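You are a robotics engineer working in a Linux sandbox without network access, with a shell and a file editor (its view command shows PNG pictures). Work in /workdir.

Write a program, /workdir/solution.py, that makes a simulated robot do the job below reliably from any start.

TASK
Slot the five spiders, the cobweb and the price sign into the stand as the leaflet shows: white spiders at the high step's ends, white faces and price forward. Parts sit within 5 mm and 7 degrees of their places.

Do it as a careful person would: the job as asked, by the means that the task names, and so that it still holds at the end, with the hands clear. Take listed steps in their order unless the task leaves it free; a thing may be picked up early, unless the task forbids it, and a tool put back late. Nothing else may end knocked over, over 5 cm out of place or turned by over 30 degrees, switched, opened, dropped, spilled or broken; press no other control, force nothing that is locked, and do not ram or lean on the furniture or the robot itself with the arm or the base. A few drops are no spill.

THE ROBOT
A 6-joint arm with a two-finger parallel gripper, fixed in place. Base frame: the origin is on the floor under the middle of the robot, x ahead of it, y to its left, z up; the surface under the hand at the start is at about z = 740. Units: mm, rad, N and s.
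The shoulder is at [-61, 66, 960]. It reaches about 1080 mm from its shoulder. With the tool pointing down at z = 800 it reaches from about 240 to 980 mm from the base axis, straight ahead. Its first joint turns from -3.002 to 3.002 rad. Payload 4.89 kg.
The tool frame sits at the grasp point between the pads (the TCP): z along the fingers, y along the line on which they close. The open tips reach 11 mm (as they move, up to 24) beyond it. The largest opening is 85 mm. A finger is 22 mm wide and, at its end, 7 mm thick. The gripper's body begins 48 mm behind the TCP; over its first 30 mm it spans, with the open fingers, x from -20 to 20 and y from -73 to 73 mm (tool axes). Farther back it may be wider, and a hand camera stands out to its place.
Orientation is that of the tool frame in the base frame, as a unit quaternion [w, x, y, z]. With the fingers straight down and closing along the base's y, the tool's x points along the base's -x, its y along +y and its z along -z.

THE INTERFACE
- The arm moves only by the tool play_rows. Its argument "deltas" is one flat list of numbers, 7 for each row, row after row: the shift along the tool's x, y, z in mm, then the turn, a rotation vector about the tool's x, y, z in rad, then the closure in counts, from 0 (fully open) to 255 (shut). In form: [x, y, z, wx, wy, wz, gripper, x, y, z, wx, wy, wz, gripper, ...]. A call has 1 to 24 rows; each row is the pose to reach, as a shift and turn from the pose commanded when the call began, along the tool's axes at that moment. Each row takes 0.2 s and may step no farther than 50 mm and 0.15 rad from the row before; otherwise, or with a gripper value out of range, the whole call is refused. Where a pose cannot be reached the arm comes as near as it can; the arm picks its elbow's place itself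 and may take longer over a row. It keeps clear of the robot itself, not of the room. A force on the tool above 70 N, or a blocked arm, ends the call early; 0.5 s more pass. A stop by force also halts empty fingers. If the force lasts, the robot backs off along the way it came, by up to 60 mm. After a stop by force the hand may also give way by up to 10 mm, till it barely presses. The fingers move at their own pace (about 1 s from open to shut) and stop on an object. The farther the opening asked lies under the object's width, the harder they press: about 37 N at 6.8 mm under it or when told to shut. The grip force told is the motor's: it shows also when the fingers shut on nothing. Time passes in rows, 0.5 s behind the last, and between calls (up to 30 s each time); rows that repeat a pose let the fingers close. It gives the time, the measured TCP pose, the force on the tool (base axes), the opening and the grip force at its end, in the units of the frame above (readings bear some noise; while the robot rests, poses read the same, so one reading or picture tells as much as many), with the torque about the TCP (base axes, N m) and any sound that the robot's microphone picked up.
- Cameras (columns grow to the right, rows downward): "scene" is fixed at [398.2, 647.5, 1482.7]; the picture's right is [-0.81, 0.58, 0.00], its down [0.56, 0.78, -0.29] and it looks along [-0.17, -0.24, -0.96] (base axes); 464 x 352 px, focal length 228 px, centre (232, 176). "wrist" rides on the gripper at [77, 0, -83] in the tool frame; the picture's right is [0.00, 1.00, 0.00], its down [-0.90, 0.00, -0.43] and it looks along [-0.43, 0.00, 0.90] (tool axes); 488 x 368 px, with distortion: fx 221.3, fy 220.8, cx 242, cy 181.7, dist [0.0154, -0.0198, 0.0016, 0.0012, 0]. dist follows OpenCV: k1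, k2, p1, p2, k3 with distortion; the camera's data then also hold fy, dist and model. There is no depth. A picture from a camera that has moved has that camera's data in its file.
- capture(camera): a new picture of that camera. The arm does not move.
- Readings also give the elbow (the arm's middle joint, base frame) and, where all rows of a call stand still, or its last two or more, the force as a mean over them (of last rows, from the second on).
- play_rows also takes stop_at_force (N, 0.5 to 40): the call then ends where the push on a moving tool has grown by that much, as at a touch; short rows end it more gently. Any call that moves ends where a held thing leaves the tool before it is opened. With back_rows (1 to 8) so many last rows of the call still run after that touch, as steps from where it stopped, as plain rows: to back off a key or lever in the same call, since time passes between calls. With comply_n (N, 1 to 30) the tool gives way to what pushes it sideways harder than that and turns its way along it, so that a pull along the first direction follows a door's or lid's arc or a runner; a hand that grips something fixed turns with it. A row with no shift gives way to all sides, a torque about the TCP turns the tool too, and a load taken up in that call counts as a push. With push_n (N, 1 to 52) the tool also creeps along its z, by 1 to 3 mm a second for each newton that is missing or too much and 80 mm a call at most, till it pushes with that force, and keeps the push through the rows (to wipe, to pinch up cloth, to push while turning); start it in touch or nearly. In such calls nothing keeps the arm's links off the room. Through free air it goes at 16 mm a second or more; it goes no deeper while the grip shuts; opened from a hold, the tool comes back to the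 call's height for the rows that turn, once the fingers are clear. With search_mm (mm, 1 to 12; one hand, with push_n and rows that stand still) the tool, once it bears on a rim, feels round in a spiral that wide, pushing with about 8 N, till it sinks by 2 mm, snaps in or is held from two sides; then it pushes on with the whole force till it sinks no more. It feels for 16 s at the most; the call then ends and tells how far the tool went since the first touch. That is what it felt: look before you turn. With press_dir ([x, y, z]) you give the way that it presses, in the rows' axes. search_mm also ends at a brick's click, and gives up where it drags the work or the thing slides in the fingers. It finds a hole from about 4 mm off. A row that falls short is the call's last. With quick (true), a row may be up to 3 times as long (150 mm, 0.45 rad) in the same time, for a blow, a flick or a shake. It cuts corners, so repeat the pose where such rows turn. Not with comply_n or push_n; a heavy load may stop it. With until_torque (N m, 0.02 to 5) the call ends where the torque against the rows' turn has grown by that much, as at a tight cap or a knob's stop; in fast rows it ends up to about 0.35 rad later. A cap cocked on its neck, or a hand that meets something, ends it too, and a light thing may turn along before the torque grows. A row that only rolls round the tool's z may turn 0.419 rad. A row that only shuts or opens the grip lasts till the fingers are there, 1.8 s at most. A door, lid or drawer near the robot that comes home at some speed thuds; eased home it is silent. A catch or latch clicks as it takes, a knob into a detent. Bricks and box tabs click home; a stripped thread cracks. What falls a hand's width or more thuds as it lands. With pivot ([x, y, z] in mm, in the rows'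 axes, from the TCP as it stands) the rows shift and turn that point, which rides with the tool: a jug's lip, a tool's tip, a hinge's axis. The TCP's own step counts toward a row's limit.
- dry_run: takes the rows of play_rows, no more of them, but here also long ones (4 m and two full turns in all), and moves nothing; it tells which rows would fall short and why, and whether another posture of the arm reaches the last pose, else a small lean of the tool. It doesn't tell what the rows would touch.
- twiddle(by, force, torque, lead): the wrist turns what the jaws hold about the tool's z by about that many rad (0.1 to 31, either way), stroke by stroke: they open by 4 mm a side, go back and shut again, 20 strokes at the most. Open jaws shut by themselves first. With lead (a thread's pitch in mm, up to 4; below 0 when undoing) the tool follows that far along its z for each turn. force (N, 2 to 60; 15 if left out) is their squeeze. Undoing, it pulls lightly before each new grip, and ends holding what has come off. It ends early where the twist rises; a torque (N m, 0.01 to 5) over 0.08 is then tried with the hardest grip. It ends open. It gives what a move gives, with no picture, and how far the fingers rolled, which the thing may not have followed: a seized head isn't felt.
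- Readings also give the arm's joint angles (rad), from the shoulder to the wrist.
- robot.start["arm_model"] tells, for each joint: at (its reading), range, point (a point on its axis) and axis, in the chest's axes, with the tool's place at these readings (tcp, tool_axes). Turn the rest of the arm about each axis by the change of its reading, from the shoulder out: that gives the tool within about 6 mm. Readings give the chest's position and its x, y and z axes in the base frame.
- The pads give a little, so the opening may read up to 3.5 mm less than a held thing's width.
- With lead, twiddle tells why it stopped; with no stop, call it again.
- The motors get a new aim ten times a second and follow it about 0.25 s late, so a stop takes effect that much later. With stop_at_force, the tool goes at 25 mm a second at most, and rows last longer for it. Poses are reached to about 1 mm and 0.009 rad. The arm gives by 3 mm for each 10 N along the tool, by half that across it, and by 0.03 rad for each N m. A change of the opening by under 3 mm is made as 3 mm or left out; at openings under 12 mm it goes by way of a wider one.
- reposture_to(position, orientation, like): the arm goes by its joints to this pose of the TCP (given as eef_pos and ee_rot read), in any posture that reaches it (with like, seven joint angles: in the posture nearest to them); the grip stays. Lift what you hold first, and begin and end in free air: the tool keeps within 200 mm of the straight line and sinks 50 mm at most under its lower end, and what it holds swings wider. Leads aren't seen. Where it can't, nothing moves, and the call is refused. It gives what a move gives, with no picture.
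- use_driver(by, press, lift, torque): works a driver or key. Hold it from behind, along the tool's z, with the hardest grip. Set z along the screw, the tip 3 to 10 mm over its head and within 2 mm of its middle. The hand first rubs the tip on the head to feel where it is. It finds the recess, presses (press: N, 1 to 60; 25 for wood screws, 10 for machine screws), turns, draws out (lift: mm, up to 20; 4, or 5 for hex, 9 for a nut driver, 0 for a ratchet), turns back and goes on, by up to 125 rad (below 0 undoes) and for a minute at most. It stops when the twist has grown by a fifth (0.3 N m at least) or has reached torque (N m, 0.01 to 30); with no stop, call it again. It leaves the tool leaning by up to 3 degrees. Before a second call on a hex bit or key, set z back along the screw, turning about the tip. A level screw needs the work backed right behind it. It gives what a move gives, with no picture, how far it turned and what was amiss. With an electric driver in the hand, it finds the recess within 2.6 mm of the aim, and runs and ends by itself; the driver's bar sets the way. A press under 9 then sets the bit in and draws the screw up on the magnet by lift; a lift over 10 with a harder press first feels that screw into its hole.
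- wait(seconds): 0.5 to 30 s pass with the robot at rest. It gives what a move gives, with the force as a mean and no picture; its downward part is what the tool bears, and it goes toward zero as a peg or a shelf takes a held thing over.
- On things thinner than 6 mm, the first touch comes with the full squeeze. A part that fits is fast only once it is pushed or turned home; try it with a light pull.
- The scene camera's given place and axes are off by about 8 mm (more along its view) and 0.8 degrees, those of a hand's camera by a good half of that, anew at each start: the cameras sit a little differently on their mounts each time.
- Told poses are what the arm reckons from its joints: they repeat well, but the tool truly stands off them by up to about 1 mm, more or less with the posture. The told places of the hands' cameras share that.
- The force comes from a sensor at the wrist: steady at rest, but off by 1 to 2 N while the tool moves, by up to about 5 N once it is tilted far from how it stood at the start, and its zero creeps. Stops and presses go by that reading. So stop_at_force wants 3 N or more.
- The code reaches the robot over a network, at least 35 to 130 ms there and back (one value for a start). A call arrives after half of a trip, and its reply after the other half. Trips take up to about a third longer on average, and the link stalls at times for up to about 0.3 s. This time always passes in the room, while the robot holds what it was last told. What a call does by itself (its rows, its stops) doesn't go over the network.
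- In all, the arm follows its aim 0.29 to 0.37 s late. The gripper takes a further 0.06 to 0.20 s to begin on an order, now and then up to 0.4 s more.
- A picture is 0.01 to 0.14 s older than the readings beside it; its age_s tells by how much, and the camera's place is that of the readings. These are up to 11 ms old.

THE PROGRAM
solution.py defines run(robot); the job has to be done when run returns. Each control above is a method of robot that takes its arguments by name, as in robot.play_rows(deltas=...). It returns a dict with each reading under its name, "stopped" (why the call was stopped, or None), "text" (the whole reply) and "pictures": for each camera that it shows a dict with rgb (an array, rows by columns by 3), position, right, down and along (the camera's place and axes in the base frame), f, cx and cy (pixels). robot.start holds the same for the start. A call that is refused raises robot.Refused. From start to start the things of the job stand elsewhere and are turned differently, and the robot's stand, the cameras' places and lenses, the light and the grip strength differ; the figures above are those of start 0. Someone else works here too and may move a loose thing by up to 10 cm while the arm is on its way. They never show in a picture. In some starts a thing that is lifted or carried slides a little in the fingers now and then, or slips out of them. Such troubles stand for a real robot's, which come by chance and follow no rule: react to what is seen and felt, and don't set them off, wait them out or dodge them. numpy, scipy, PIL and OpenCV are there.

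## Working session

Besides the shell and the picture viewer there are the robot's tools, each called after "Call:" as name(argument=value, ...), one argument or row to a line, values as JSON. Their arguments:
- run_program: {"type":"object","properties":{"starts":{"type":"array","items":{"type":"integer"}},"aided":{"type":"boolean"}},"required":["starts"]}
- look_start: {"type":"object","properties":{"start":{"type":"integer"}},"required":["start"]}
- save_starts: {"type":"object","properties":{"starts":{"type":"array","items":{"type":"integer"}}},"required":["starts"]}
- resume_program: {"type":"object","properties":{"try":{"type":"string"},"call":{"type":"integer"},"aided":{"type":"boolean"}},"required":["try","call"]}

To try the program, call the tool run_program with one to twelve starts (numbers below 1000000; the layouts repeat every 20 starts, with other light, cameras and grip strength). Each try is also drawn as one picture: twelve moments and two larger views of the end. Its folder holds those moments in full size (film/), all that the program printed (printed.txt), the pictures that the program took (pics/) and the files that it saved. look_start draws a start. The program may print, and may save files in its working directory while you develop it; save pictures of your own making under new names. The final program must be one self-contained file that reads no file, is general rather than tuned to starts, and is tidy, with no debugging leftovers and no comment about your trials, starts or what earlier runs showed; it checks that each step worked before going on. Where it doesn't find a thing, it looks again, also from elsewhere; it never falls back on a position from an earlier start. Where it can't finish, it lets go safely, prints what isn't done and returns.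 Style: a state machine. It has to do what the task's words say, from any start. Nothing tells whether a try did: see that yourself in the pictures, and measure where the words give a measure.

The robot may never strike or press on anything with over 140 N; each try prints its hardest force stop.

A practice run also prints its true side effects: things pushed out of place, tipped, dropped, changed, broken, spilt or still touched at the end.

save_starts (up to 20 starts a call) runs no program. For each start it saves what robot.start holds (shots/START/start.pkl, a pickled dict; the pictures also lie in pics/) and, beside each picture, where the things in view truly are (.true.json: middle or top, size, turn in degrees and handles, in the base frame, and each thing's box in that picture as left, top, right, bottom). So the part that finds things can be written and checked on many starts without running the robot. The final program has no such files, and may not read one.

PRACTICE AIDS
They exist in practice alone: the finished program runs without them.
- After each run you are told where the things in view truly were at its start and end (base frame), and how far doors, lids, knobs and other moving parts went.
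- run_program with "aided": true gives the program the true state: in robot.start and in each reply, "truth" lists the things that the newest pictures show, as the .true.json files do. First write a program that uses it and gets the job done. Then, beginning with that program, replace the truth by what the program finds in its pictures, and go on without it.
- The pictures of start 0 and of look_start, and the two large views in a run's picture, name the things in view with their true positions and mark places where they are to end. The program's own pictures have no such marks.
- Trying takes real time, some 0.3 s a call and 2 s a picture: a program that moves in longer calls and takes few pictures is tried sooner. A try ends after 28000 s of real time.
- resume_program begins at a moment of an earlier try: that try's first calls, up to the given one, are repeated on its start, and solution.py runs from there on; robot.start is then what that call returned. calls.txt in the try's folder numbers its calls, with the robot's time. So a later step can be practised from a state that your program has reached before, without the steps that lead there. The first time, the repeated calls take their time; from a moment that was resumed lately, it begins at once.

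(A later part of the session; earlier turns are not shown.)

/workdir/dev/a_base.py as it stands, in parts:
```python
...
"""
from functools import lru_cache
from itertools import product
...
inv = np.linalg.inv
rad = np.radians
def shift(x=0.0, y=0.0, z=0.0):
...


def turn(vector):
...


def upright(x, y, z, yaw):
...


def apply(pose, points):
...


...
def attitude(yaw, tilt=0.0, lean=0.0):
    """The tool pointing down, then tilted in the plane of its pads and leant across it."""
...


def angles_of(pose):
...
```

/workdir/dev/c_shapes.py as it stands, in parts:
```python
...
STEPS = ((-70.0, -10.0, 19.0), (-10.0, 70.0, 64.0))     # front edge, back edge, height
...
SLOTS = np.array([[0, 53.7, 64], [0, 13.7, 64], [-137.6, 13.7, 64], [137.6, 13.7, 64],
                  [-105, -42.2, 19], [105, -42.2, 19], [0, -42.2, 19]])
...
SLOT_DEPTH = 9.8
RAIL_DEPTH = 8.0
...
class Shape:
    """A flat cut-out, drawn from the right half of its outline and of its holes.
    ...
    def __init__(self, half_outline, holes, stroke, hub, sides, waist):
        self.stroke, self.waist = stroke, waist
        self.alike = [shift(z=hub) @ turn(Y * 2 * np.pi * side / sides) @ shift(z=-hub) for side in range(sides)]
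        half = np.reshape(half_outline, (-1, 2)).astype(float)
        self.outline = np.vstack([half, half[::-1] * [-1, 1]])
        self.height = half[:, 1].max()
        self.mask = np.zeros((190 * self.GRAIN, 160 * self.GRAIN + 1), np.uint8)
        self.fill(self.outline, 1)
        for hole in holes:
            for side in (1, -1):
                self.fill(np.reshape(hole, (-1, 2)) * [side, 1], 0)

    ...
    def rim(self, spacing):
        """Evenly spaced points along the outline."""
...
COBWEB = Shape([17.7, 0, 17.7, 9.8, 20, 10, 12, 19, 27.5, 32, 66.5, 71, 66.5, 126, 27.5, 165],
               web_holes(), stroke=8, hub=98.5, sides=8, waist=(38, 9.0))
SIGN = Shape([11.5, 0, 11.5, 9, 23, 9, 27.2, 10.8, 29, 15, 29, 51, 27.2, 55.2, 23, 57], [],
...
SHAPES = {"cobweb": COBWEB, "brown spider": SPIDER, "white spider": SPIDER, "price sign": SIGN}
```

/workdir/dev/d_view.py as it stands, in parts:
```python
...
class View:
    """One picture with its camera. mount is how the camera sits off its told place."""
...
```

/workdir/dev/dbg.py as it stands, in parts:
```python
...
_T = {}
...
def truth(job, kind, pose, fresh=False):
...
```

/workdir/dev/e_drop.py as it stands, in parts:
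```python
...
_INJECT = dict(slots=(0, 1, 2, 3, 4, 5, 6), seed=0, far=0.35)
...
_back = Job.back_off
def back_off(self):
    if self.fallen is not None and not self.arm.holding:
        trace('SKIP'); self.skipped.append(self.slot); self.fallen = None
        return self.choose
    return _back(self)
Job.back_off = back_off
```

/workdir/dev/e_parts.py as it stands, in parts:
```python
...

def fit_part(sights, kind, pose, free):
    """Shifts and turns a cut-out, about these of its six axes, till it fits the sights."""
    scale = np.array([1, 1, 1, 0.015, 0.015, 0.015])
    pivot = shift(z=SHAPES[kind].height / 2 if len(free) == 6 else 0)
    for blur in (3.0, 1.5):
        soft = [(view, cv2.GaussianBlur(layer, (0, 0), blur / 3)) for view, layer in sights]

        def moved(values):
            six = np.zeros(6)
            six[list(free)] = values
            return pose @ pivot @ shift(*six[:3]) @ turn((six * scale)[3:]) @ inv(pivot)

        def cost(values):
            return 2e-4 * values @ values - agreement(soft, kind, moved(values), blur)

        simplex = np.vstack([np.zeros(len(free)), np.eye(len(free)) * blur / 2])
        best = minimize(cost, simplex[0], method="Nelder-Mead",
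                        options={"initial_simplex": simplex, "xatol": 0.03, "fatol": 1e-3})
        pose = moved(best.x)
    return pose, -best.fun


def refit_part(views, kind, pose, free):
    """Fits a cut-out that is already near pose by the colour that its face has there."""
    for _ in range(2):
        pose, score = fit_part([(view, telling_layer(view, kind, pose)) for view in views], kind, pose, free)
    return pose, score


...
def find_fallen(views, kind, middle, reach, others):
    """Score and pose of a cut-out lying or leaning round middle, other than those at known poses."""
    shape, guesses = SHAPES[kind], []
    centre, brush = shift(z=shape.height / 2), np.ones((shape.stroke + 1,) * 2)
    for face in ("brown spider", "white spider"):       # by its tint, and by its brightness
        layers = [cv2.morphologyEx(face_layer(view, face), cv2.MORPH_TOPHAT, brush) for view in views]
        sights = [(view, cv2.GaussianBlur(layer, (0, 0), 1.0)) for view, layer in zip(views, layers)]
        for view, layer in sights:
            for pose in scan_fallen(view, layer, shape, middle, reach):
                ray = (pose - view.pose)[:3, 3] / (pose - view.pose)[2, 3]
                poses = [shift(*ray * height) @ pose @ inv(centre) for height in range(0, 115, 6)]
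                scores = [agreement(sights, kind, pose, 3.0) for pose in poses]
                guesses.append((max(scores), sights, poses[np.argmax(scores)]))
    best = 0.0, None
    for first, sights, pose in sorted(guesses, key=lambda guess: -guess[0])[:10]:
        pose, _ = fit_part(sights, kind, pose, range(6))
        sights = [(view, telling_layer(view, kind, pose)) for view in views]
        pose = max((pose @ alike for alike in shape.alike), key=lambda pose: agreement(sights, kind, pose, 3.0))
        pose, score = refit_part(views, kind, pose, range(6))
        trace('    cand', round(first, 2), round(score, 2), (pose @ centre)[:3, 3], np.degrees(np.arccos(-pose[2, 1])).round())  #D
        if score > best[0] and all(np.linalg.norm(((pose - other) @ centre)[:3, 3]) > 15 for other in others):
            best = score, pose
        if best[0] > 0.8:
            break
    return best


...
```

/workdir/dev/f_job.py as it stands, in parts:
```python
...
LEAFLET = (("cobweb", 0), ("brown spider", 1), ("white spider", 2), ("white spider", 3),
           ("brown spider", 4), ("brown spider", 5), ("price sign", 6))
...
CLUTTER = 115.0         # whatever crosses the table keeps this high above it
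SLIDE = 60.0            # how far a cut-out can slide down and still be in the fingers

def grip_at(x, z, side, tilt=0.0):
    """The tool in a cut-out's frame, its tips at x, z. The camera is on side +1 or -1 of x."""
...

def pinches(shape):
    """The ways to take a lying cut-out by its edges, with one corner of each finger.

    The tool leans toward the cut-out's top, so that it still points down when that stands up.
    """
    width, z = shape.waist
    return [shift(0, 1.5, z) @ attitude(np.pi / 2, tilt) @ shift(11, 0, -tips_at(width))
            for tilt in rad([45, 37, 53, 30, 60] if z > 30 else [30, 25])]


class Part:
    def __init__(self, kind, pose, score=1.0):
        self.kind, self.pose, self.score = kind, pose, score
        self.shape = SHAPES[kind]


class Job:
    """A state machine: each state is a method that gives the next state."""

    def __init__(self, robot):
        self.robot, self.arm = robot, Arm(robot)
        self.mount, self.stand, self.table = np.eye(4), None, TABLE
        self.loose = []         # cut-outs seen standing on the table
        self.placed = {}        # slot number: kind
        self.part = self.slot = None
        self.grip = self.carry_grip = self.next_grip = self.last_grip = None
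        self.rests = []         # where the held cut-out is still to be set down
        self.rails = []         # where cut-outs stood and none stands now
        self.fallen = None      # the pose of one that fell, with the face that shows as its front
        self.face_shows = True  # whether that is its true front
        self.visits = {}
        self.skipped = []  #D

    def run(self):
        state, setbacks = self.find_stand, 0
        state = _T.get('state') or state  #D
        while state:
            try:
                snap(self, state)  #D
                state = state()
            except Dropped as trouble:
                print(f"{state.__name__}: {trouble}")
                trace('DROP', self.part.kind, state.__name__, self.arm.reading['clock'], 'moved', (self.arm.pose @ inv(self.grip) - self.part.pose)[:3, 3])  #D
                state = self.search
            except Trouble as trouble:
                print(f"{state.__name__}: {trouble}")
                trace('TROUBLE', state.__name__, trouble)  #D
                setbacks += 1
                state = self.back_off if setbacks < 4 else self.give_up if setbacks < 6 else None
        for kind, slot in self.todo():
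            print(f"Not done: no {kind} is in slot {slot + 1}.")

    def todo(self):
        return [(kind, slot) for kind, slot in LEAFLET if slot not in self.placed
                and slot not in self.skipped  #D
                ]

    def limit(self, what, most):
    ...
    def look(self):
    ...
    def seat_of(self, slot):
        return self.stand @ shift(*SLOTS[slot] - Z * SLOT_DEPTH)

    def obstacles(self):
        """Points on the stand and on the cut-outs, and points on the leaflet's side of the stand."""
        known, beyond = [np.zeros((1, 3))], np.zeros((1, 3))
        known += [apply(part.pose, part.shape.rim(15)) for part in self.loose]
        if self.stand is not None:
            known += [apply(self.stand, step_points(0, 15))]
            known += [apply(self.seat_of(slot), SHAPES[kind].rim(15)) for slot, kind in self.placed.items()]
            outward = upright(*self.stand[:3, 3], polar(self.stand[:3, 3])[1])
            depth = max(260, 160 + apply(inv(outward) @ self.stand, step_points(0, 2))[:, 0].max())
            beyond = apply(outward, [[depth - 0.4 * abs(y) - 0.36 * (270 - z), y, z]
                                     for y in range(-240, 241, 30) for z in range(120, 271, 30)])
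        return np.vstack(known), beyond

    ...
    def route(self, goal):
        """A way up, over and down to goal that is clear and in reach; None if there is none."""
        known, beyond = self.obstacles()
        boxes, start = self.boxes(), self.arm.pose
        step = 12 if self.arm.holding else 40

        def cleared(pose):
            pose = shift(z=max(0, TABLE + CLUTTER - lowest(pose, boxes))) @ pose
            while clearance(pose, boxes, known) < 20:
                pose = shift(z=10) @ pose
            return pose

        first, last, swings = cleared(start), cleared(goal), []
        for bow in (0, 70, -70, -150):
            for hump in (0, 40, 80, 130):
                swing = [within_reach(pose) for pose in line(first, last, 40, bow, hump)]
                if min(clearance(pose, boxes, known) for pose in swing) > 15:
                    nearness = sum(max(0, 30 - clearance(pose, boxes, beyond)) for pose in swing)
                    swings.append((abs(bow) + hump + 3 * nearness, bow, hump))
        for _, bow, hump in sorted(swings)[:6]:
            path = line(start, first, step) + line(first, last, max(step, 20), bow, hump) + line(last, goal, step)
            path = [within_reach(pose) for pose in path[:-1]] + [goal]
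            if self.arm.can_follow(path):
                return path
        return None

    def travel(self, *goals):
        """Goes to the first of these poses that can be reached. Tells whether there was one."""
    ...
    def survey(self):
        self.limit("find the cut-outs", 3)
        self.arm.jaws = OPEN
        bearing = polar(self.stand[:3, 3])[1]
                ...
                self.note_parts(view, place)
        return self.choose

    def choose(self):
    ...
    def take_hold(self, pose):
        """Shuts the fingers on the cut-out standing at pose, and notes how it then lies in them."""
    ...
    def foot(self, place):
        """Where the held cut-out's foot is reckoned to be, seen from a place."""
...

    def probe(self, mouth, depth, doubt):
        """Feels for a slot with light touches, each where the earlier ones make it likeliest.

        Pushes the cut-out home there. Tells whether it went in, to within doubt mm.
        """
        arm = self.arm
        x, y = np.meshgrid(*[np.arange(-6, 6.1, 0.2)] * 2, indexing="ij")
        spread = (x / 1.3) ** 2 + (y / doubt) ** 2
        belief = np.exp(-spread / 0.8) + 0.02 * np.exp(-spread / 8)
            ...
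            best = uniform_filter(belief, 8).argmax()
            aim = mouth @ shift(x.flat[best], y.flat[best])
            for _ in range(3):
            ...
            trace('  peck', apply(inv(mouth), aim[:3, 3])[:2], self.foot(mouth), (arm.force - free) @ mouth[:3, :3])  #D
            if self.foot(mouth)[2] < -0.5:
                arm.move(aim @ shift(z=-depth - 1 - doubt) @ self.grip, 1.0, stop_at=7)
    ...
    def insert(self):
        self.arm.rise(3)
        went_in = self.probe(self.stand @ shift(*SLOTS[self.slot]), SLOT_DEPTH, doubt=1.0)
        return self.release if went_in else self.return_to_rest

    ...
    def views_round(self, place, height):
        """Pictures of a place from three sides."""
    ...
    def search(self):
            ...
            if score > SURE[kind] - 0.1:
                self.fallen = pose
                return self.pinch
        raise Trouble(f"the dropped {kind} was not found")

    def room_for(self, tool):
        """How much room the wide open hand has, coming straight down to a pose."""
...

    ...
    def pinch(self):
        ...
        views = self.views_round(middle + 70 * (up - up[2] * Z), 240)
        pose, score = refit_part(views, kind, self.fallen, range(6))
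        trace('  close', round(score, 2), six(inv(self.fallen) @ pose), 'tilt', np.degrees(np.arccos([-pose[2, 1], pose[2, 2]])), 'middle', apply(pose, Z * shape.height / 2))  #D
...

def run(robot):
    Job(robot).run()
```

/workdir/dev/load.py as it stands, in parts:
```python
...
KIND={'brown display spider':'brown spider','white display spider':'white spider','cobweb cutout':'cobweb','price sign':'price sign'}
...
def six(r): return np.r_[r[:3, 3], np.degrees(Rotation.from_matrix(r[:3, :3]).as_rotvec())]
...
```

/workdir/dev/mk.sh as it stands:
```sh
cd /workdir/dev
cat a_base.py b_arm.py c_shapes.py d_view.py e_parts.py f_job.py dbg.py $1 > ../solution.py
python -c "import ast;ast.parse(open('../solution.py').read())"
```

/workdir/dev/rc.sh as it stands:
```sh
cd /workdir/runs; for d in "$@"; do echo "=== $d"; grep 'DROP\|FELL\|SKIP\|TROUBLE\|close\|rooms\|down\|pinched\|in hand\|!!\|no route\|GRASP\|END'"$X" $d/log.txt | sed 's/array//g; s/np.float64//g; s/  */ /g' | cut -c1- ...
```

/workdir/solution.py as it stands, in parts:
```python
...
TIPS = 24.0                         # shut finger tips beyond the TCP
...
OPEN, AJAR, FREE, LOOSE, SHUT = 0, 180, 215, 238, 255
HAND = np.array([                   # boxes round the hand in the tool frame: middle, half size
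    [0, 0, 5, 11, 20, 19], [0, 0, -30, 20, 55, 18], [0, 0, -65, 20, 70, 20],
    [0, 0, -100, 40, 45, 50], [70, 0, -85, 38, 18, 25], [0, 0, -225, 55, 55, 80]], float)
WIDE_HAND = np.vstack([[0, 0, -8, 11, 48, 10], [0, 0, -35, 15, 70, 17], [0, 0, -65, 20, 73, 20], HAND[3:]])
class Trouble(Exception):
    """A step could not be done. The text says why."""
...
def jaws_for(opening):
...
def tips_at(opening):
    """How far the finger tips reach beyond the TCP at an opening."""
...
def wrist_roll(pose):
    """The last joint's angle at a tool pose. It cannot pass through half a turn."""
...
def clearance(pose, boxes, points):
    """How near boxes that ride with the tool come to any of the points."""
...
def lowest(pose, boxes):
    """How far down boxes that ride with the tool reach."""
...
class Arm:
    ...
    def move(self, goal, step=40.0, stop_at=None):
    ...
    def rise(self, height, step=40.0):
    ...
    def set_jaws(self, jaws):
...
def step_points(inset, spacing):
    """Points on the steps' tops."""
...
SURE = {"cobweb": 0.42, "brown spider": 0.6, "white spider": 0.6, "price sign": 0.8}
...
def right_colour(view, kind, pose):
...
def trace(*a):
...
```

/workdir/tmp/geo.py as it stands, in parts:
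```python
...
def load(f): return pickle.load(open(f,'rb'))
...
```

View /workdir/tmp/a.png

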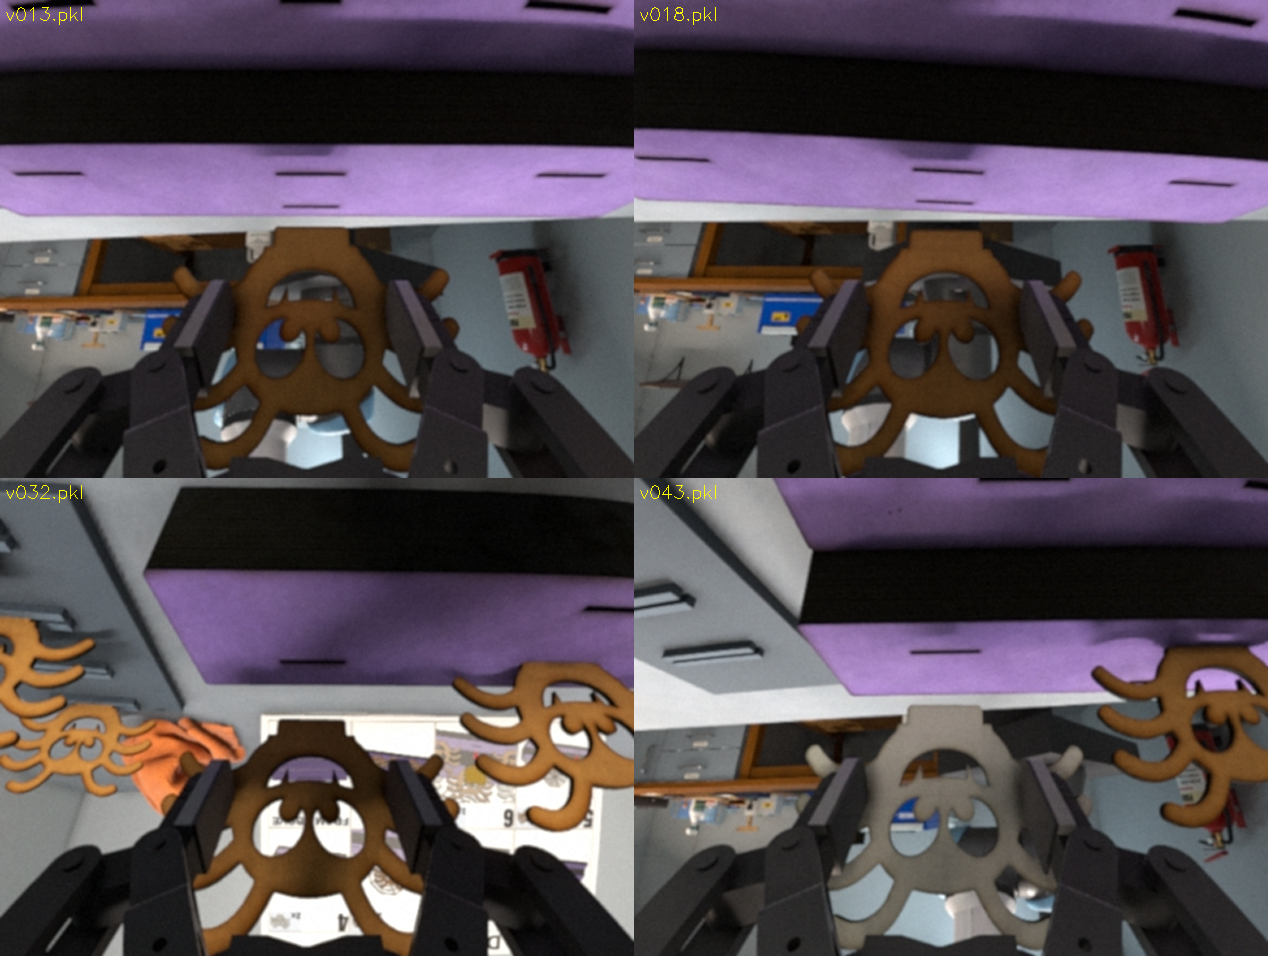

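```bash
cd /workdir/dev; cat load.py; python - <<'E'
import re
s=open('e_parts.py').read()
s=s.replace('''def fit_part(sights, kind, pose, free):
    """Shifts and turns a cut-out, about these of its six axes, till it fits the sights."""
    scale = np.array([1, 1, 1, 0.015, 0.015, 0.015])
    pivot = shift(z=SHAPES[kind].height / 2 if len(free) == 6 else 0)
''','''def fit_part(sights, kind, pose, free, level=0.0):
    """Shifts and turns a cut-out, about these of its six axes at a level, till it fits the sights."""
    scale, pivot = np.array([1, 1, 1, 0.015, 0.015, 0.015]), shift(z=level)
''')
s=s.replace('''def refit_part(views, kind, pose, free):''','''def refit_part(views, kind, pose, free, level=0.0):''')
s=s.replace('''for view in views], kind, pose, free)''','''for view in views], kind, pose, free, level)''')
s=s.replace("pose, _ = fit_part(sights, kind, pose, range(6))","pose, _ = fit_part(sights, kind, pose, range(6), shape.height / 2)")
s=s.replace("pose, score = refit_part(views, kind, pose, range(6))","pose, score = refit_part(views, kind, pose, range(6), shape.height / 2)")
open('e_parts.py','w').write(s)
s=open('f_job.py').read()
s=s.replace("refit_part(views, kind, self.fallen, range(6))","refit_part(views, kind, self.fallen, range(6), shape.height / 2)")
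open('f_job.py','w').write(s)
E
cat > t_hand.py <<'E'
from load import *
import pickle
R='../runs/027_start1/'
for first,ns in ((13,range(13,22)),(32,[32]),(43,[43])):
    g0=pickle.load(open(R+'v%03d.pkl'%first,'rb'))['grip']
    for n in ns:
        d=pickle.load(open(R+'v%03d.pkl'%n,'rb')); v=View(d['pic'],d['mount']); _T['truth']=d['truth']
        p0=d['tool']@inv(g0)
        out=[]
        for free in ((0,2,3,4),(3,),(0,1,2,3,4)):
            p,s=refit_part([v],d['kind'],p0,free,42.8)
            pv=shift(z=42.8)
            out.append('%.2f %s %s'%(s,six(inv(p0@pv)@p@pv).round(1),truth(None,d['kind'],p)[:-7]+' fit tilt %.1f'%np.degrees(np.arccos(-p[2,1]))))
        print(n,*out,sep='\n   ')
E
sh mk.sh; python t_hand.py | sed 's/  */ /g'
```

```text
import pickle,time,sys,json,glob
exec(''.join(open(f).read() for f in ['a_base.py','b_arm.py','c_shapes.py','d_view.py','e_parts.py','f_job.py']))
trace=print
np.set_printoptions(suppress=True,precision=2,linewidth=200)
L=lambda s,n: pickle.load(open(f'../runs/009_start{s}/{n}.pkl','rb'))
KIND={'brown display spider':'brown spider','white display spider':'white spider','cobweb cutout':'cobweb','price sign':'price sign'}
def tpose(t,z=753): return upright(*t['centre'][:2], z, rad(t['yaw']))
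def six(r): return np.r_[r[:3, 3], np.degrees(Rotation.from_matrix(r[:3, :3]).as_rotvec())]
def rect(v,P,xr=(-75,75),zr=(-5,110),res=0.25,y=-1.5):
    xs,zs=np.meshgrid(np.arange(*xr,res),np.arange(zr[1],zr[0],-res))
    uv=v.project(apply(P,np.stack([xs,0*xs+y,zs],-1))).astype(np.float32)
    return cv2.remap(np.clip(v.rgb-8,0,255).astype(np.uint8),uv[...,0],uv[...,1],cv2.INTER_CUBIC)
def overlay(im,shape,xr=(-75,75),zr=(-5,110),res=0.25):
    im=np.ascontiguousarray(im); cs,_=cv2.findContours(shape.mask,cv2.RETR_LIST,cv2.CHAIN_APPROX_NONE)
    for c in cs:
        p=c[:,0]/4+[shape.LEFT,shape.BOTTOM]; q=np.column_stack([(p[:,0]-xr[0])/res,(zr[1]-p[:,1])/res])
        cv2.polylines(im,[np.int32(np.round(q))],True,(0,255,255),1)
    return imTraceback (most recent call last):
  File "/workdir/dev/t_hand.py", line 7, in <module>
    d=pickle.load(open(R+'v%03d.pkl'%n,'rb')); v=View(d['pic'],d['mount']); _T['truth']=d['truth']
                                                                            ^^
NameError: name '_T' is not defined
```

```bash
cd /workdir/dev; sed -i '2a _T={}; _KIND=KIND; src=open("dbg.py").read(); exec(src[src.index("def truth"):src.index("import base64")])' t_hand.py; python t_hand.py | sed 's/  */ /g'
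```

```text
13
 0.78 [-1.2 0. 0.5 -3.4 -0. 0. ] T [ 0.8 -0.5 -0.6] yaw 0.6 tilt 90 fit tilt 86.3
 0.75 [-0. -0. -0. -2.6 0. -0. ] T [-0.4 -0.5 -0.1] yaw 0.7 tilt 90 fit tilt 87.2
 0.78 [-1.3 1.5 0.4 -2.4 0.1 0. ] T [ 0.8 -1.9 -0.5] yaw 0.6 tilt 90 fit tilt 87.4
14
 0.76 [-1.2 0. 0.3 -2.9 0.6 0. ] T [ 0.3 -0.6 -0.7] yaw 0.8 tilt 92 fit tilt 89.5
 0.74 [ 0. 0. -0. -3.1 0. -0. ] T [-0.8 -0.6 -0.4] yaw 0.8 tilt 92 fit tilt 89.3
 0.77 [-1.4 1.4 0.2 -2.2 0.8 0. ] T [ 0.5 -1.9 -0.6] yaw 0.8 tilt 92 fit tilt 90.2
15
 0.77 [-1.2 0. 0.1 -3.3 0.6 0. ] T [ 0.5 -1. -0.3] yaw 0.4 tilt 93 fit tilt 89.6
 0.74 [-0. -0. 0. -3.6 -0. -0. ] T [-0.6 -1.1 -0.2] yaw 0.4 tilt 93 fit tilt 89.3
 0.77 [-1.2 0.8 0. -2.7 0.7 0. ] T [ 0.5 -1.8 -0.2] yaw 0.4 tilt 93 fit tilt 90.1
16
 0.76 [-1.4 0. 0.1 -2. 0.6 0. ] T [ 1. -0.4 -0.7] yaw 0.6 tilt 94 fit tilt 90.9
 0.73 [ 0. 0. -0. -3.7 0. -0. ] T [-0.3 -0.6 -0.6] yaw 0.7 tilt 94 fit tilt 89.3
 0.77 [-1.5 1.4 -0.1 -1.6 0.8 0. ] T [ 1.1 -1.8 -0.6] yaw 0.6 tilt 94 fit tilt 91.4
17
 0.76 [-1.1 0. 0.1 -1.4 0.3 0. ] T [ 0.5 -0.8 -0.8] yaw 0.3 tilt 95 fit tilt 91.2
 0.74 [-0. -0. 0. -3.1 0. -0. ] T [-0.6 -1. -0.8] yaw 0.3 tilt 95 fit tilt 89.4
 0.77 [-1.1 1.1 0. -1.4 0.4 0. ] T [ 0.5 -1.9 -0.8] yaw 0.3 tilt 95 fit tilt 91.2
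18
 0.76 [-1.4 -0. 0.4 0.1 0.7 0. ] T [ 0.5 -0.4 -0.9] yaw 0.7 tilt 99 fit tilt 92.4
 0.73 [ 0. 0. -0. 0.7 -0. 0. ] T [-0.8 -0.3 -0.5] yaw 0.7 tilt 99 fit tilt 93.0
 0.76 [-1.4 2. 0.2 0.3 0.9 -0. ] T [ 0.5 -2.3 -0.6] yaw 0.7 tilt 99 fit tilt 92.6
19
 0.76 [-1.4 -0. 0.2 1.8 0.9 -0. ] T [ 0.1 -0.6 0. ] yaw 0.8 tilt 95 fit tilt 91.3
 0.73 [ 0. 0. 0. 1.8 -0. -0. ] T [-1.2 -0.6 0.3] yaw 0.8 tilt 95 fit tilt 91.3
 0.77 [-1.5 1.6 0.2 0.7 1. -0. ] T [ 0.2 -2.4 0.1] yaw 0.8 tilt 95 fit tilt 90.2
20
 0.76 [-1.3 -0. 0.9 2.9 1. -0. ] T [ 0.1 -1. -0.9] yaw 0.1 tilt 99 fit tilt 91.9
 0.72 [-0. 0. -0. 4.8 -0. -0. ] T [-1.1 -0.7 -0. ] yaw 0.1 tilt 99 fit tilt 93.8
 0.77 [-1.2 2.1 1. 3. 0.3 -0. ] T [ 0. -3.1 -1. ] yaw 0.1 tilt 99 fit tilt 92.0
21
 0.74 [-1.7 0. 0.9 5.7 0.7 -0. ] T [ 1.1 0. -0.3] yaw 1.0 tilt 97 fit tilt 92.9
 0.69 [-0. -0. 0. 5.4 -0. -0. ] T [-0.6 0.1 0.5] yaw 1.0 tilt 97 fit tilt 92.5
 0.75 [-1.7 2.6 0.7 4.4 0.7 -0. ] T [ 1. -2.7 0. ] yaw 1.0 tilt 97 fit tilt 91.6
32
 0.75 [ 0.8 -0. 2.1 10.3 0.6 -0. ] T [ 0.1 1.3 -1.8] yaw -179.6 tilt 79 fit tilt 100.5
 0.67 [0. 0. 0. 7.2 0. 0. ] T [0.9 1.2 0.3] yaw -179.7 tilt 79 fit tilt 97.4
 0.76 [ 0.9 3.1 1.5 6.7 0.7 -0. ] T [-0. -2.1 -0.8] yaw -179.6 tilt 79 fit tilt 96.9
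43
 0.76 [-1.1 0. 0.4 -0.7 -0. -0. ] T [ 0.4 0. -0.4] yaw 0.1 tilt 90 fit tilt 89.1
 0.74 [ 0. 0. -0. 0.6 0. 0. ] T [-0.8 0.2 -0. ] yaw 0.1 tilt 90 fit tilt 90.5
 0.76 [-1.2 -0.3 0.4 -0.9 -0. -0. ] T [ 0.4 0.3 -0.4] yaw 0.1 tilt 90 fit tilt 89.0
```

```bash
cd /workdir/dev; cat > t_hand.py <<'E'
from load import *
import load
_T={}; _KIND=KIND; src=open("dbg.py").read(); exec(src[src.index("def truth"):src.index("import base64")])
import pickle
R='../runs/027_start1/'
orig=Shape.template
def mk(f):
    def t(self,*a):
        p,c=orig(self,*((1,1)+a[2:3]+(-6,))); k=f(p); return p[k],c[k]
    return t
for name,f in (('narrow',lambda p:(abs(p[:,0])<27)&(p[:,2]<88)),('narrow+legs',lambda p:((abs(p[:,0])<27)|((p[:,2]>76)&(abs(p[:,0])<40)))&(p[:,2]<90))):
  Shape.template=mk(f); print(name)
  for first,ns in ((13,range(12,22)),(32,[31,32]),(43,[42,43])):
    g0=pickle.load(open(R+'v%03d.pkl'%first,'rb'))['grip']
    for n in ns:
        d=pickle.load(open(R+'v%03d.pkl'%n,'rb')); v=View(d['pic'],d['mount']); _T['truth']=d['truth']
        p0=d['tool']@inv(g0)
        out=[]
        for free in ((0,2,3,4),(0,1,2,3,4)):
            p,s=refit_part([v],d['kind'],p0,free,42.8)
            pv=shift(z=42.8)
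            out.append('%.2f %s'%(s,six(inv(p0@pv)@p@pv).round(1)[:5])+' fit %.1f'%np.degrees(np.arccos(-p[2,1])))
        print(n,*out,truth(None,d['kind'],p)[-15:-6],sep=' | ')
E
python t_hand.py | sed 's/  */ /g'
```

```text
narrow
12 | 0.95 [-0.8 0. 0.7 0.4 0.2] fit 0.4 | 0.95 [-0.8 0.6 0.7 -0.1 0.3] fit 0.2 | .5 tilt 0
13 | 0.93 [-1.4 -0. 0.3 2.3 0.7] fit 92.1 | 0.93 [-1.4 1.8 0.3 0.6 0.7] fit 90.4 | tilt 90 
14 | 0.92 [-1.4 0. 0.6 -3.6 0.7] fit 88.8 | 0.92 [-1.4 1.4 0.5 -3.9 0.7] fit 88.4 | tilt 92 
15 | 0.92 [-1.1 0. 0.5 -5.6 0.1] fit 87.2 | 0.92 [-1.2 0.9 0.4 -5.1 0.3] fit 87.7 | tilt 93 
16 | 0.91 [-1.3 0. 0.4 -4.1 0.6] fit 88.9 | 0.91 [-1.3 1.6 0.3 -3.9 0.5] fit 89.1 | tilt 94 
17 | 0.91 [-1. 0. 0.3 -3.9 0.2] fit 88.6 | 0.92 [-0.9 1.1 0.2 -4.2 0.1] fit 88.4 | tilt 95 
18 | 0.89 [-1.5 0. 0.7 1.6 1.1] fit 93.9 | 0.90 [-1.4 2.4 0.6 0.4 0.9] fit 92.7 | tilt 99 
19 | 0.92 [-1.4 -0. 0.5 6.2 0.8] fit 95.7 | 0.92 [-1.5 2. 0.5 4.2 1.1] fit 93.7 | tilt 95 
20 | 0.92 [-1.3 0. 1.1 9.8 0.8] fit 98.9 | 0.92 [-1.3 2.7 1.1 6.9 0.8] fit 96.0 | tilt 99 
21 | 0.93 [-1.8 0. 1. 11.7 1.1] fit 98.8 | 0.93 [-1.8 2.2 0.9 9.5 1.2] fit 96.6 | tilt 97 
31 | 0.87 [-0.1 -0. 1. 4. 1.3] fit 61.6 | 0.89 [-0. 4.5 0.2 -0.9 1.4] fit 57.0 | ilt 123 h
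32 | 0.94 [ 0.8 -0. 2.3 12.7 0.9] fit 102.9 | 0.95 [0.8 4.3 1.5 9.4 0.9] fit 99.6 | tilt 79 
42 | 0.95 [-0.1 0. 0.5 -4.2 -0.1] fit 3.9 | 0.95 [-0.1 0.4 0.4 -4.5 -0.1] fit 4.2 | .2 tilt 0
43 | 0.90 [-1.1 0. 0.8 -1.6 0.1] fit 88.2 | 0.90 [-1.1 1. 0.7 -2.3 0.1] fit 87.5 | tilt 90 h
narrow+legs
12 | 0.95 [-0.8 -0. 0.7 0.6 0.2] fit 0.6 | 0.95 [-0.8 0.3 0.7 0.5 0.2] fit 0.5 | .7 tilt 0
13 | 0.93 [-1.4 -0. 0.3 2.5 0.7] fit 92.3 | 0.93 [-1.4 0.9 0.3 2. 0.7] fit 91.8 | tilt 90 
14 | 0.92 [-1.4 0. 0.5 -1.7 0.7] fit 90.7 | 0.92 [-1.4 0.4 0.5 -1.8 0.7] fit 90.6 | tilt 92 
15 | 0.92 [-1.2 0. 0.5 -3.1 0.3] fit 89.7 | 0.92 [-1.2 0.6 0.4 -3.5 0.3] fit 89.3 | tilt 93 
16 | 0.91 [-1.3 0. 0.4 -1.6 0.5] fit 91.4 | 0.91 [-1.3 1. 0.4 -2.7 0.6] fit 90.3 | tilt 94 
17 | 0.91 [-0.9 0. 0.3 -2.5 0.1] fit 90.1 | 0.91 [-1.1 0.6 0.2 -2. 0.6] fit 90.6 | tilt 95 
18 | 0.90 [-1.4 -0. 0.8 2.8 0.9] fit 95.1 | 0.90 [-1.4 2.2 0.7 0.8 0.9] fit 93.1 | tilt 99 
19 | 0.92 [-1.4 -0. 0.6 6.3 0.8] fit 95.8 | 0.92 [-1.5 1.2 0.6 5.3 1.1] fit 94.8 | tilt 95 
20 | 0.92 [-1.3 0. 1.2 9.7 0.9] fit 98.8 | 0.92 [-1.3 2.3 1.2 7.2 0.9] fit 96.2 | tilt 99 
21 | 0.93 [-1.8 0. 1. 11.6 1.2] fit 98.7 | 0.93 [-1.8 1.4 1. 10. 1.2] fit 97.2 | tilt 97 
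31 | 0.86 [-0. -0. 1.1 4.2 1.3] fit 61.7 | 0.87 [-0. 3.9 0.3 0.1 1.6] fit 57.9 | ilt 123 h
32 | 0.94 [ 0.8 -0. 2.3 12.6 0.9] fit 102.8 | 0.95 [0.8 3.8 1.8 9.5 1. ] fit 99.7 | tilt 79 
42 | 0.95 [-0.1 0. 0.5 -3.5 -0.1] fit 3.2 | 0.95 [-0.1 -0. 0.5 -3.5 -0.2] fit 3.2 | .5 tilt 0
43 | 0.90 [-1.1 0. 0.8 -1.2 0.3] fit 88.6 | 0.90 [-1.1 0.2 0.8 -1.2 0.3] fit 88.6 | tilt 90 h
```

```bash
cd /workdir/dev; cp f_job.py /workdir/tmp/f_job_v27.py; python - <<'E'
s=open('f_job.py').read()
def rep(a,b,n=1):
    global s
    assert s.count(a)>=1,a
    s=s.replace(a,b)
# pinches
i=s.index('def pinches(shape):'); j=s.index('class Part:')
s=s[:i]+'''def pinches(shape):
    """The ways to take a lying cut-out by its edges, with one corner of each finger.

    The tool leans toward the cut-out's top, so that it still points down when that is raised.
    """
    width, z = shape.waist
    tilts = (75, -75, 60, -60, 50) if shape is COBWEB else (45, 37, 53, 30, 60, -60)
    return [shift(0, 1.5, z) @ attitude(np.sign(tilt) * np.pi / 2, tilt) @ shift(np.sign(tilt) * 11, 0, -tips_at(width))
            for tilt in rad(tilts)]


def top_grips():
    """The ways to take a leaning cobweb by the faces of its top, the deepest first."""
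    return [COBWEB.alike[sector] @ grip_at(0, tips, side)
            for sector, tips, side in product((0, 1, -1), (115, 130, 140, 146, 152), (1, -1))]


'''+s[j:]
rep('''        self.visits = {}
        self.skipped = []  #D
''','''        self.visits, self.setbacks = {}, 0
''')
rep("state, setbacks = self.find_stand, 0","state = self.find_stand")
rep('''                setbacks += 1
                state = self.back_off if setbacks < 4 else self.give_up if setbacks < 6 else None
''','''                self.setbacks += 1
                state = self.back_off if self.setbacks <= PATIENCE else self.give_up
''')
rep('''        return [(kind, slot) for kind, slot in LEAFLET if slot not in self.placed
                and slot not in self.skipped  #D
                ]
''','''        return [(kind, slot) for kind, slot in LEAFLET if slot not in self.placed]
''')
rep('''SLIDE = 60.0 ''','''PATIENCE = 3            # setbacks with one cut-out, before giving up
SLIDE = 60.0 ''')
rep('''        known, beyond = self.obstacles()
        boxes, start = self.boxes(), self.arm.pose
''','''        known, beyond = self.obstacles()
        if self.fallen is not None and not self.arm.holding:
            known = np.vstack([known, apply(self.fallen, self.part.shape.rim(15))])
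        boxes, start = self.boxes(), self.arm.pose
''')
rep("known += [apply(self.stand, step_points(0, 15))]","known += [apply(self.stand, step_points(0, 25))]")
# probe
rep('''    def probe(self, mouth, depth, doubt):
        """Feels for a slot with light touches, each where the earlier ones make it likeliest.

        Pushes the cut-out home there. Tells whether it went in, to within doubt mm.
        """
''','''    def probe(self, mouth, depth, doubt=1.0, hinge=np.inf):
        """Feels for a slot with light touches, each where the earlier ones make it likeliest.

        Pushes the cut-out home there, and tells whether it went in. doubt is how unsure its
        foot's height is. One that can swing about a hinge at some height is swung, not shifted.
        """
''')
rep("spread = (x / 1.3) ** 2 + (y / doubt) ** 2","spread = (x / 1.3) ** 2 + (y / doubt ** 2) ** 2")
rep("aim = mouth @ shift(x.flat[best], y.flat[best])","aim = mouth @ shift(x.flat[best], y.flat[best]) @ turn(X * y.flat[best] / hinge)")
rep("if self.foot(mouth)[2] < -0.5:","if self.foot(mouth)[2] < 0.5 - doubt:")
rep("SLOT_DEPTH, doubt=1.0)","SLOT_DEPTH)")
rep('''                    return self.choose
        del self.placed''','''                    self.setbacks = 0
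                    return self.choose
        del self.placed''')
rep('''                self.fallen = pose
                return self.pinch
''','''                self.fallen = pose
                return self.size_up
''')
i=s.index('    def room_for(self, tool):'); j=s.index('def run(robot):')
s=s[:i]+'''    def room_for(self, tool, hand=WIDE_HAND):
        """How much room the hand has, coming straight down to a pose. None at the wrist's end."""
        known, beyond = self.obstacles()
        return min(lowest(tool, hand[1:]) - self.table - 6, clearance(tool, hand, beyond) + 10,
                   *(clearance(shift(z=height) @ tool, hand, known) for height in (0, 20, 50, 90)),
                   100 * (2.95 - abs(wrist_roll(tool))))

    def holders(self, grip):
        """Where a pinched cut-out can be stood, best first: the mouth, and whether of its own slot."""
        options = []
        for turned in (False, True):
            about = turn(Z * np.pi * turned)
            if self.part.kind == "brown spider" or turned != self.face_shows:
                options.append((self.stand @ shift(*SLOTS[self.slot]) @ about, True))
            options += [(rail @ shift(z=RAIL_DEPTH) @ about, False) for rail in self.rails
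                        if all(np.linalg.norm((rail - part.pose)[:3, 3]) > 30 for part in self.loose)]
        rooms = [self.room_for(mouth @ shift(z=-SLOT_DEPTH) @ grip) for mouth, _ in options]
        order = np.argsort([-min(room, 20) - 10 * own for room, (_, own) in zip(rooms, options)], kind="stable")
        trace('  holders', [(round(r), o[1]) for r, o in zip(rooms, options)])  #D
        return (options[i] for i in order if rooms[i] > 4
                and all(self.route(options[i][0] @ shift(0, y, z) @ grip) for y, z in ((0, -SLOT_DEPTH), (-30, 60))))

    def props(self, grip):
        """Where the pinched cobweb can be leant on the high step so that its top juts out, best first."""
        front, back, height = STEPS[1]
        slope = rad(34)
        poses = [self.stand @ upright(x, edge, height, about) @ turn(X * (slope - np.pi / 2))
                 @ shift(0, -1.5, -height / np.sin(slope))
                 for x, (edge, about) in product((0, -100, 100), ((front, 0), (back, np.pi)))]
        rails = np.array(self.rails + [part.pose for part in self.loose])[:, :3, 3]
        takes = [[pose @ grip_at(0, 150, side) for side in (1, -1)] for pose in poses]
        rooms = [min(self.room_for(pose @ grip), np.linalg.norm(rails - pose[:3, 3], axis=1).min() / 2 - 40,
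                     max(self.room_for(tool @ shift(z=-30), HAND) for tool in tools) + 10)
                 for pose, tools in zip(poses, takes)]
        trace('  props', np.round(rooms))  #D
        return (poses[i] for i in np.argsort(-np.array(rooms)) if rooms[i] > 4 and self.route(poses[i] @ grip)
                and any(self.route(tool) and self.route(tool @ shift(z=-30)) for tool in takes[i]))

    def size_up(self):
        """Looks at a fallen cut-out from close by."""
        self.limit("pick the cut-out up", 8)
        kind, half = self.part.kind, self.part.shape.height / 2
        up = -self.fallen[:3, 1]
        views = self.views_round(apply(self.fallen, Z * half) + 70 * (up - up[2] * Z), 240)
        pose, score = refit_part(views, kind, self.fallen, range(6), half) if views else (self.fallen, 0)
        trace('  close', round(score, 2), six(inv(self.fallen) @ pose), 'tilt', np.degrees(np.arccos([-pose[2, 1], pose[2, 2]])), 'middle', apply(pose, Z * half))  #D
        if score < SURE[kind] - 0.1:
            return self.search
        self.fallen, self.face_shows = pose, right_colour(views[0], kind, pose)
        return self.take_by_top if kind == "cobweb" else self.pinch

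    def take_by_top(self):
        """Takes the leaning cobweb by its faces, if its top stands free."""
        arm, seat = self.arm, self.seat_of(self.slot)
        arm.jaws = jaws_for(10)
        trace('  top rooms', [round(self.room_for(self.fallen @ grip, HAND)) for grip in top_grips()])  #D
        for grip in top_grips():
            goal, depth = self.fallen @ grip, 80 - np.linalg.norm(apply(grip, Z * TIPS) - COBWEB.hub * Z)
            flip = min(np.eye(4), turn(Z * np.pi), key=lambda flip: abs(wrist_roll(seat @ flip @ grip)))
            if (min(self.room_for(goal, HAND), self.room_for(goal @ shift(z=-depth), HAND)) > 1
                    and self.route(goal) and self.route(seat @ flip @ grip) and self.travel(goal @ shift(z=-depth))):
                break
        else:
            return self.pinch
        if arm.move(goal, 3, stop_at=4) or not self.take_hold(self.fallen @ flip):
            trace('  TOP FAILED', six(inv(goal) @ arm.pose), arm.force)  #D
            arm.jaws = jaws_for(10)
            arm.move(goal @ shift(z=-depth), 3)
            return self.pinch if self.visits["pick the cut-out up", self.slot] % 3 == 0 else self.size_up
        self.fallen = None
        arm.rise(14, 4)
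        return self.carry

    def pinch(self):
        """Takes a fallen cut-out by its edges, each time in another way."""
        arm, pose, shape = self.arm, self.fallen, self.part.shape
        width = shape.waist[0]
        places, raise_it = (self.props, self.prop_up) if shape is COBWEB else (self.holders, self.stand_up)
        arm.jaws = jaws_for(width + 7)
        trace('  rooms', [round(self.room_for(pose @ grip)) for grip in pinches(shape)])  #D
        for number, grip in sorted(enumerate(pinches(shape)), key=lambda way: (
                self.visits.get(("pinch", way[0]), 0), -min(self.room_for(pose @ way[1]), 8))):
            if (self.room_for(pose @ grip) > 1 and self.route(pose @ grip) and next(places(grip), None) is not None
                    and self.travel(pose @ shift(y=-22) @ grip)):
                break
        else:
            raise Trouble(f"the hand cannot get at the fallen {self.part.kind}")
        short = tips_at(width) - tips_at(width + 7)
        arm.move(pose @ shift(y=-8) @ grip @ shift(z=short), 3, stop_at=5)
        touched = arm.move(pose @ shift(y=0.8) @ grip @ shift(z=short), 0.7, stop_at=3)
        trace('  down', touched, six(inv(pose) @ arm.pose @ shift(z=-short) @ inv(grip)), np.degrees(angles_of(grip)), arm.force)  #D
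        arm.move(arm.pose @ shift(z=-short))
        arm.set_jaws(SHUT)
        self.grip = inv(pose) @ arm.pose
        trace('  pinched', arm.reading['finger_gap'], arm.reading['gripper_force'], arm.force)  #D
        self.look()  #D
        if abs(arm.reading["finger_gap"] - width + 1) > 6:
            self.visits["pinch", number] = self.visits.get(("pinch", number), 0) + 1
            self.let_go()
            arm.rise(30, 6)
            return self.search
        arm.move(pose @ shift(y=-12) @ self.grip, 3)
        return raise_it

    def let_go(self):
        self.arm.set_jaws(jaws_for(min(self.arm.reading["finger_gap"] + 7, 85)))

    def prop_up(self):
        """Leans the pinched cobweb on the high step."""
        arm, pose = self.arm, next(self.props(self.grip), None)
        if pose is None or not self.travel(shift(z=25) @ pose @ self.grip):
            raise Trouble("there is nowhere to lean the cobweb")
        self.look()  #D
        arm.move(shift(z=-3) @ pose @ self.grip, 1.5, stop_at=3)
        trace('  propped', six(inv(pose) @ arm.pose @ inv(self.grip)), arm.force, truth(self, 'cobweb', shift(z=25) @ pose))  #D
        self.let_go()
        self.fallen = pose
        arm.move(arm.pose @ shift(z=-40), 6)
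        return self.size_up

    def stand_up(self):
        """Turns a pinched cut-out upright and stands it in its slot, or else in empty rails."""
        self.limit("stand the cut-out up", 6)
        arm, part, hinge = self.arm, self.part, self.part.shape.waist[1]
        mouth, own = next(self.holders(self.grip), (None, None))
        if mouth is None or not self.travel(mouth @ shift(z=30) @ self.grip):
            raise Trouble(f"there is nowhere to stand the {part.kind}")
        view = self.look()
        pose, score = refit_part([view], part.kind, arm.pose @ inv(self.grip), (0, 2, 3, 4), hinge)
        trace('  in hand', own, round(score, 2), six(self.grip @ inv(arm.pose) @ pose), truth(self, part.kind, pose), arm.reading['finger_gap'])  #D
        if score > SURE[part.kind] - 0.1:
            self.grip = inv(pose) @ arm.pose
        believed, self.face_shows = self.face_shows, right_colour(view, part.kind, pose)
        if believed != self.face_shows and part.kind != "brown spider":
            return self.stand_up
        if not self.probe(mouth, SLOT_DEPTH if own else RAIL_DEPTH, 2.0, hinge):
            arm.rise(15, 6)
            return self.stand_up
        self.let_go()
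        arm.move(shift(*mouth[:3, :3] @ [0, -15, 6]) @ arm.pose, 4)
        if own:
            self.placed[self.slot] = part.kind
        else:
            part.pose = mouth @ shift(z=-RAIL_DEPTH) @ turn(Z * np.pi * (not self.face_shows))
            self.loose.append(part)
        self.fallen = None
        arm.move(shift(*mouth[:3, :3] @ [0, -15, 60]) @ arm.pose, 12)
        return self.check if own else self.choose

    def back_off(self):
        """Lifts the hand clear and takes the step up again."""
        self.visits.clear()
        if self.arm.jaws == LOOSE:
            self.arm.set_jaws(SHUT)
        self.arm.rise(25, 6)
        if self.fallen is not None:
            return self.search if not self.arm.holding else self.prop_up if self.slot == 0 else self.stand_up
        if self.arm.holding:
            return self.carry
        self.loose = []
        return self.find_stand if self.slot is None else self.survey

    def give_up(self):
        """Sets down what is held: where it was taken from, or else where it is."""
        arm = self.arm
        if not arm.holding:
            return None
        home = self.part.pose if self.fallen is None else self.fallen
        with suppress(Trouble):
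            self.travel(shift(z=SLIDE) @ home @ self.grip)
        with suppress(Trouble):
            arm.move(shift(z=self.table - arm.pose[2, 3]) @ arm.pose, 2.5, stop_at=4)
        with suppress(Trouble):
            self.let_go()
            arm.rise(100, 8)


'''+s[j:]
open('f_job.py','w').write(s)
s=open('a_base.py').read()
rep("from functools","from contextlib import suppress\nfrom functools")
open('a_base.py','w').write(s)
s=open('c_shapes.py').read()
rep("waist=(38, 9.0)","waist=(35.4, 8.3)")
rep("self.stroke, self.waist = stroke, waist","self.stroke, self.hub, self.waist = stroke, hub, waist")
open('c_shapes.py','w').write(s)
s=open('e_drop.py').read()
rep('''    if self.fallen is not None and not self.arm.holding:
        trace('SKIP'); self.skipped.append(self.slot); self.fallen = None
        return self.choose
    return _back(self)
Job.back_off = back_off
''','''    if self.fallen is not None and not self.arm.holding:
        trace('SKIP'); self.__dict__.setdefault('skipped', []).append(self.slot); self.fallen = None; self.setbacks = 0
        return self.choose
    return _back(self)
Job.back_off = back_off
Job.todo = lambda self: [(k, s) for k, s in LEAFLET if s not in self.placed and s not in self.__dict__.get('skipped', []) and s <= _INJECT.get('last', 6)]
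''')
open('e_drop.py','w').write(s)
E
sed -i 's/\\|END/\\|END\\|props\\|propped\\|TOP/' rc.sh; sh mk.sh; python -m pyflakes ../solution.py | head
```

```text
python3.13: No module named pyflakes
```

```bash
cd /workdir/dev; echo "_INJECT.update(slots=(0,), seed=1, far=0.2, last=0)" > /tmp/inj.py; sh mk.sh "e_drop.py /tmp/inj.py"
```

```text
(no output)
```

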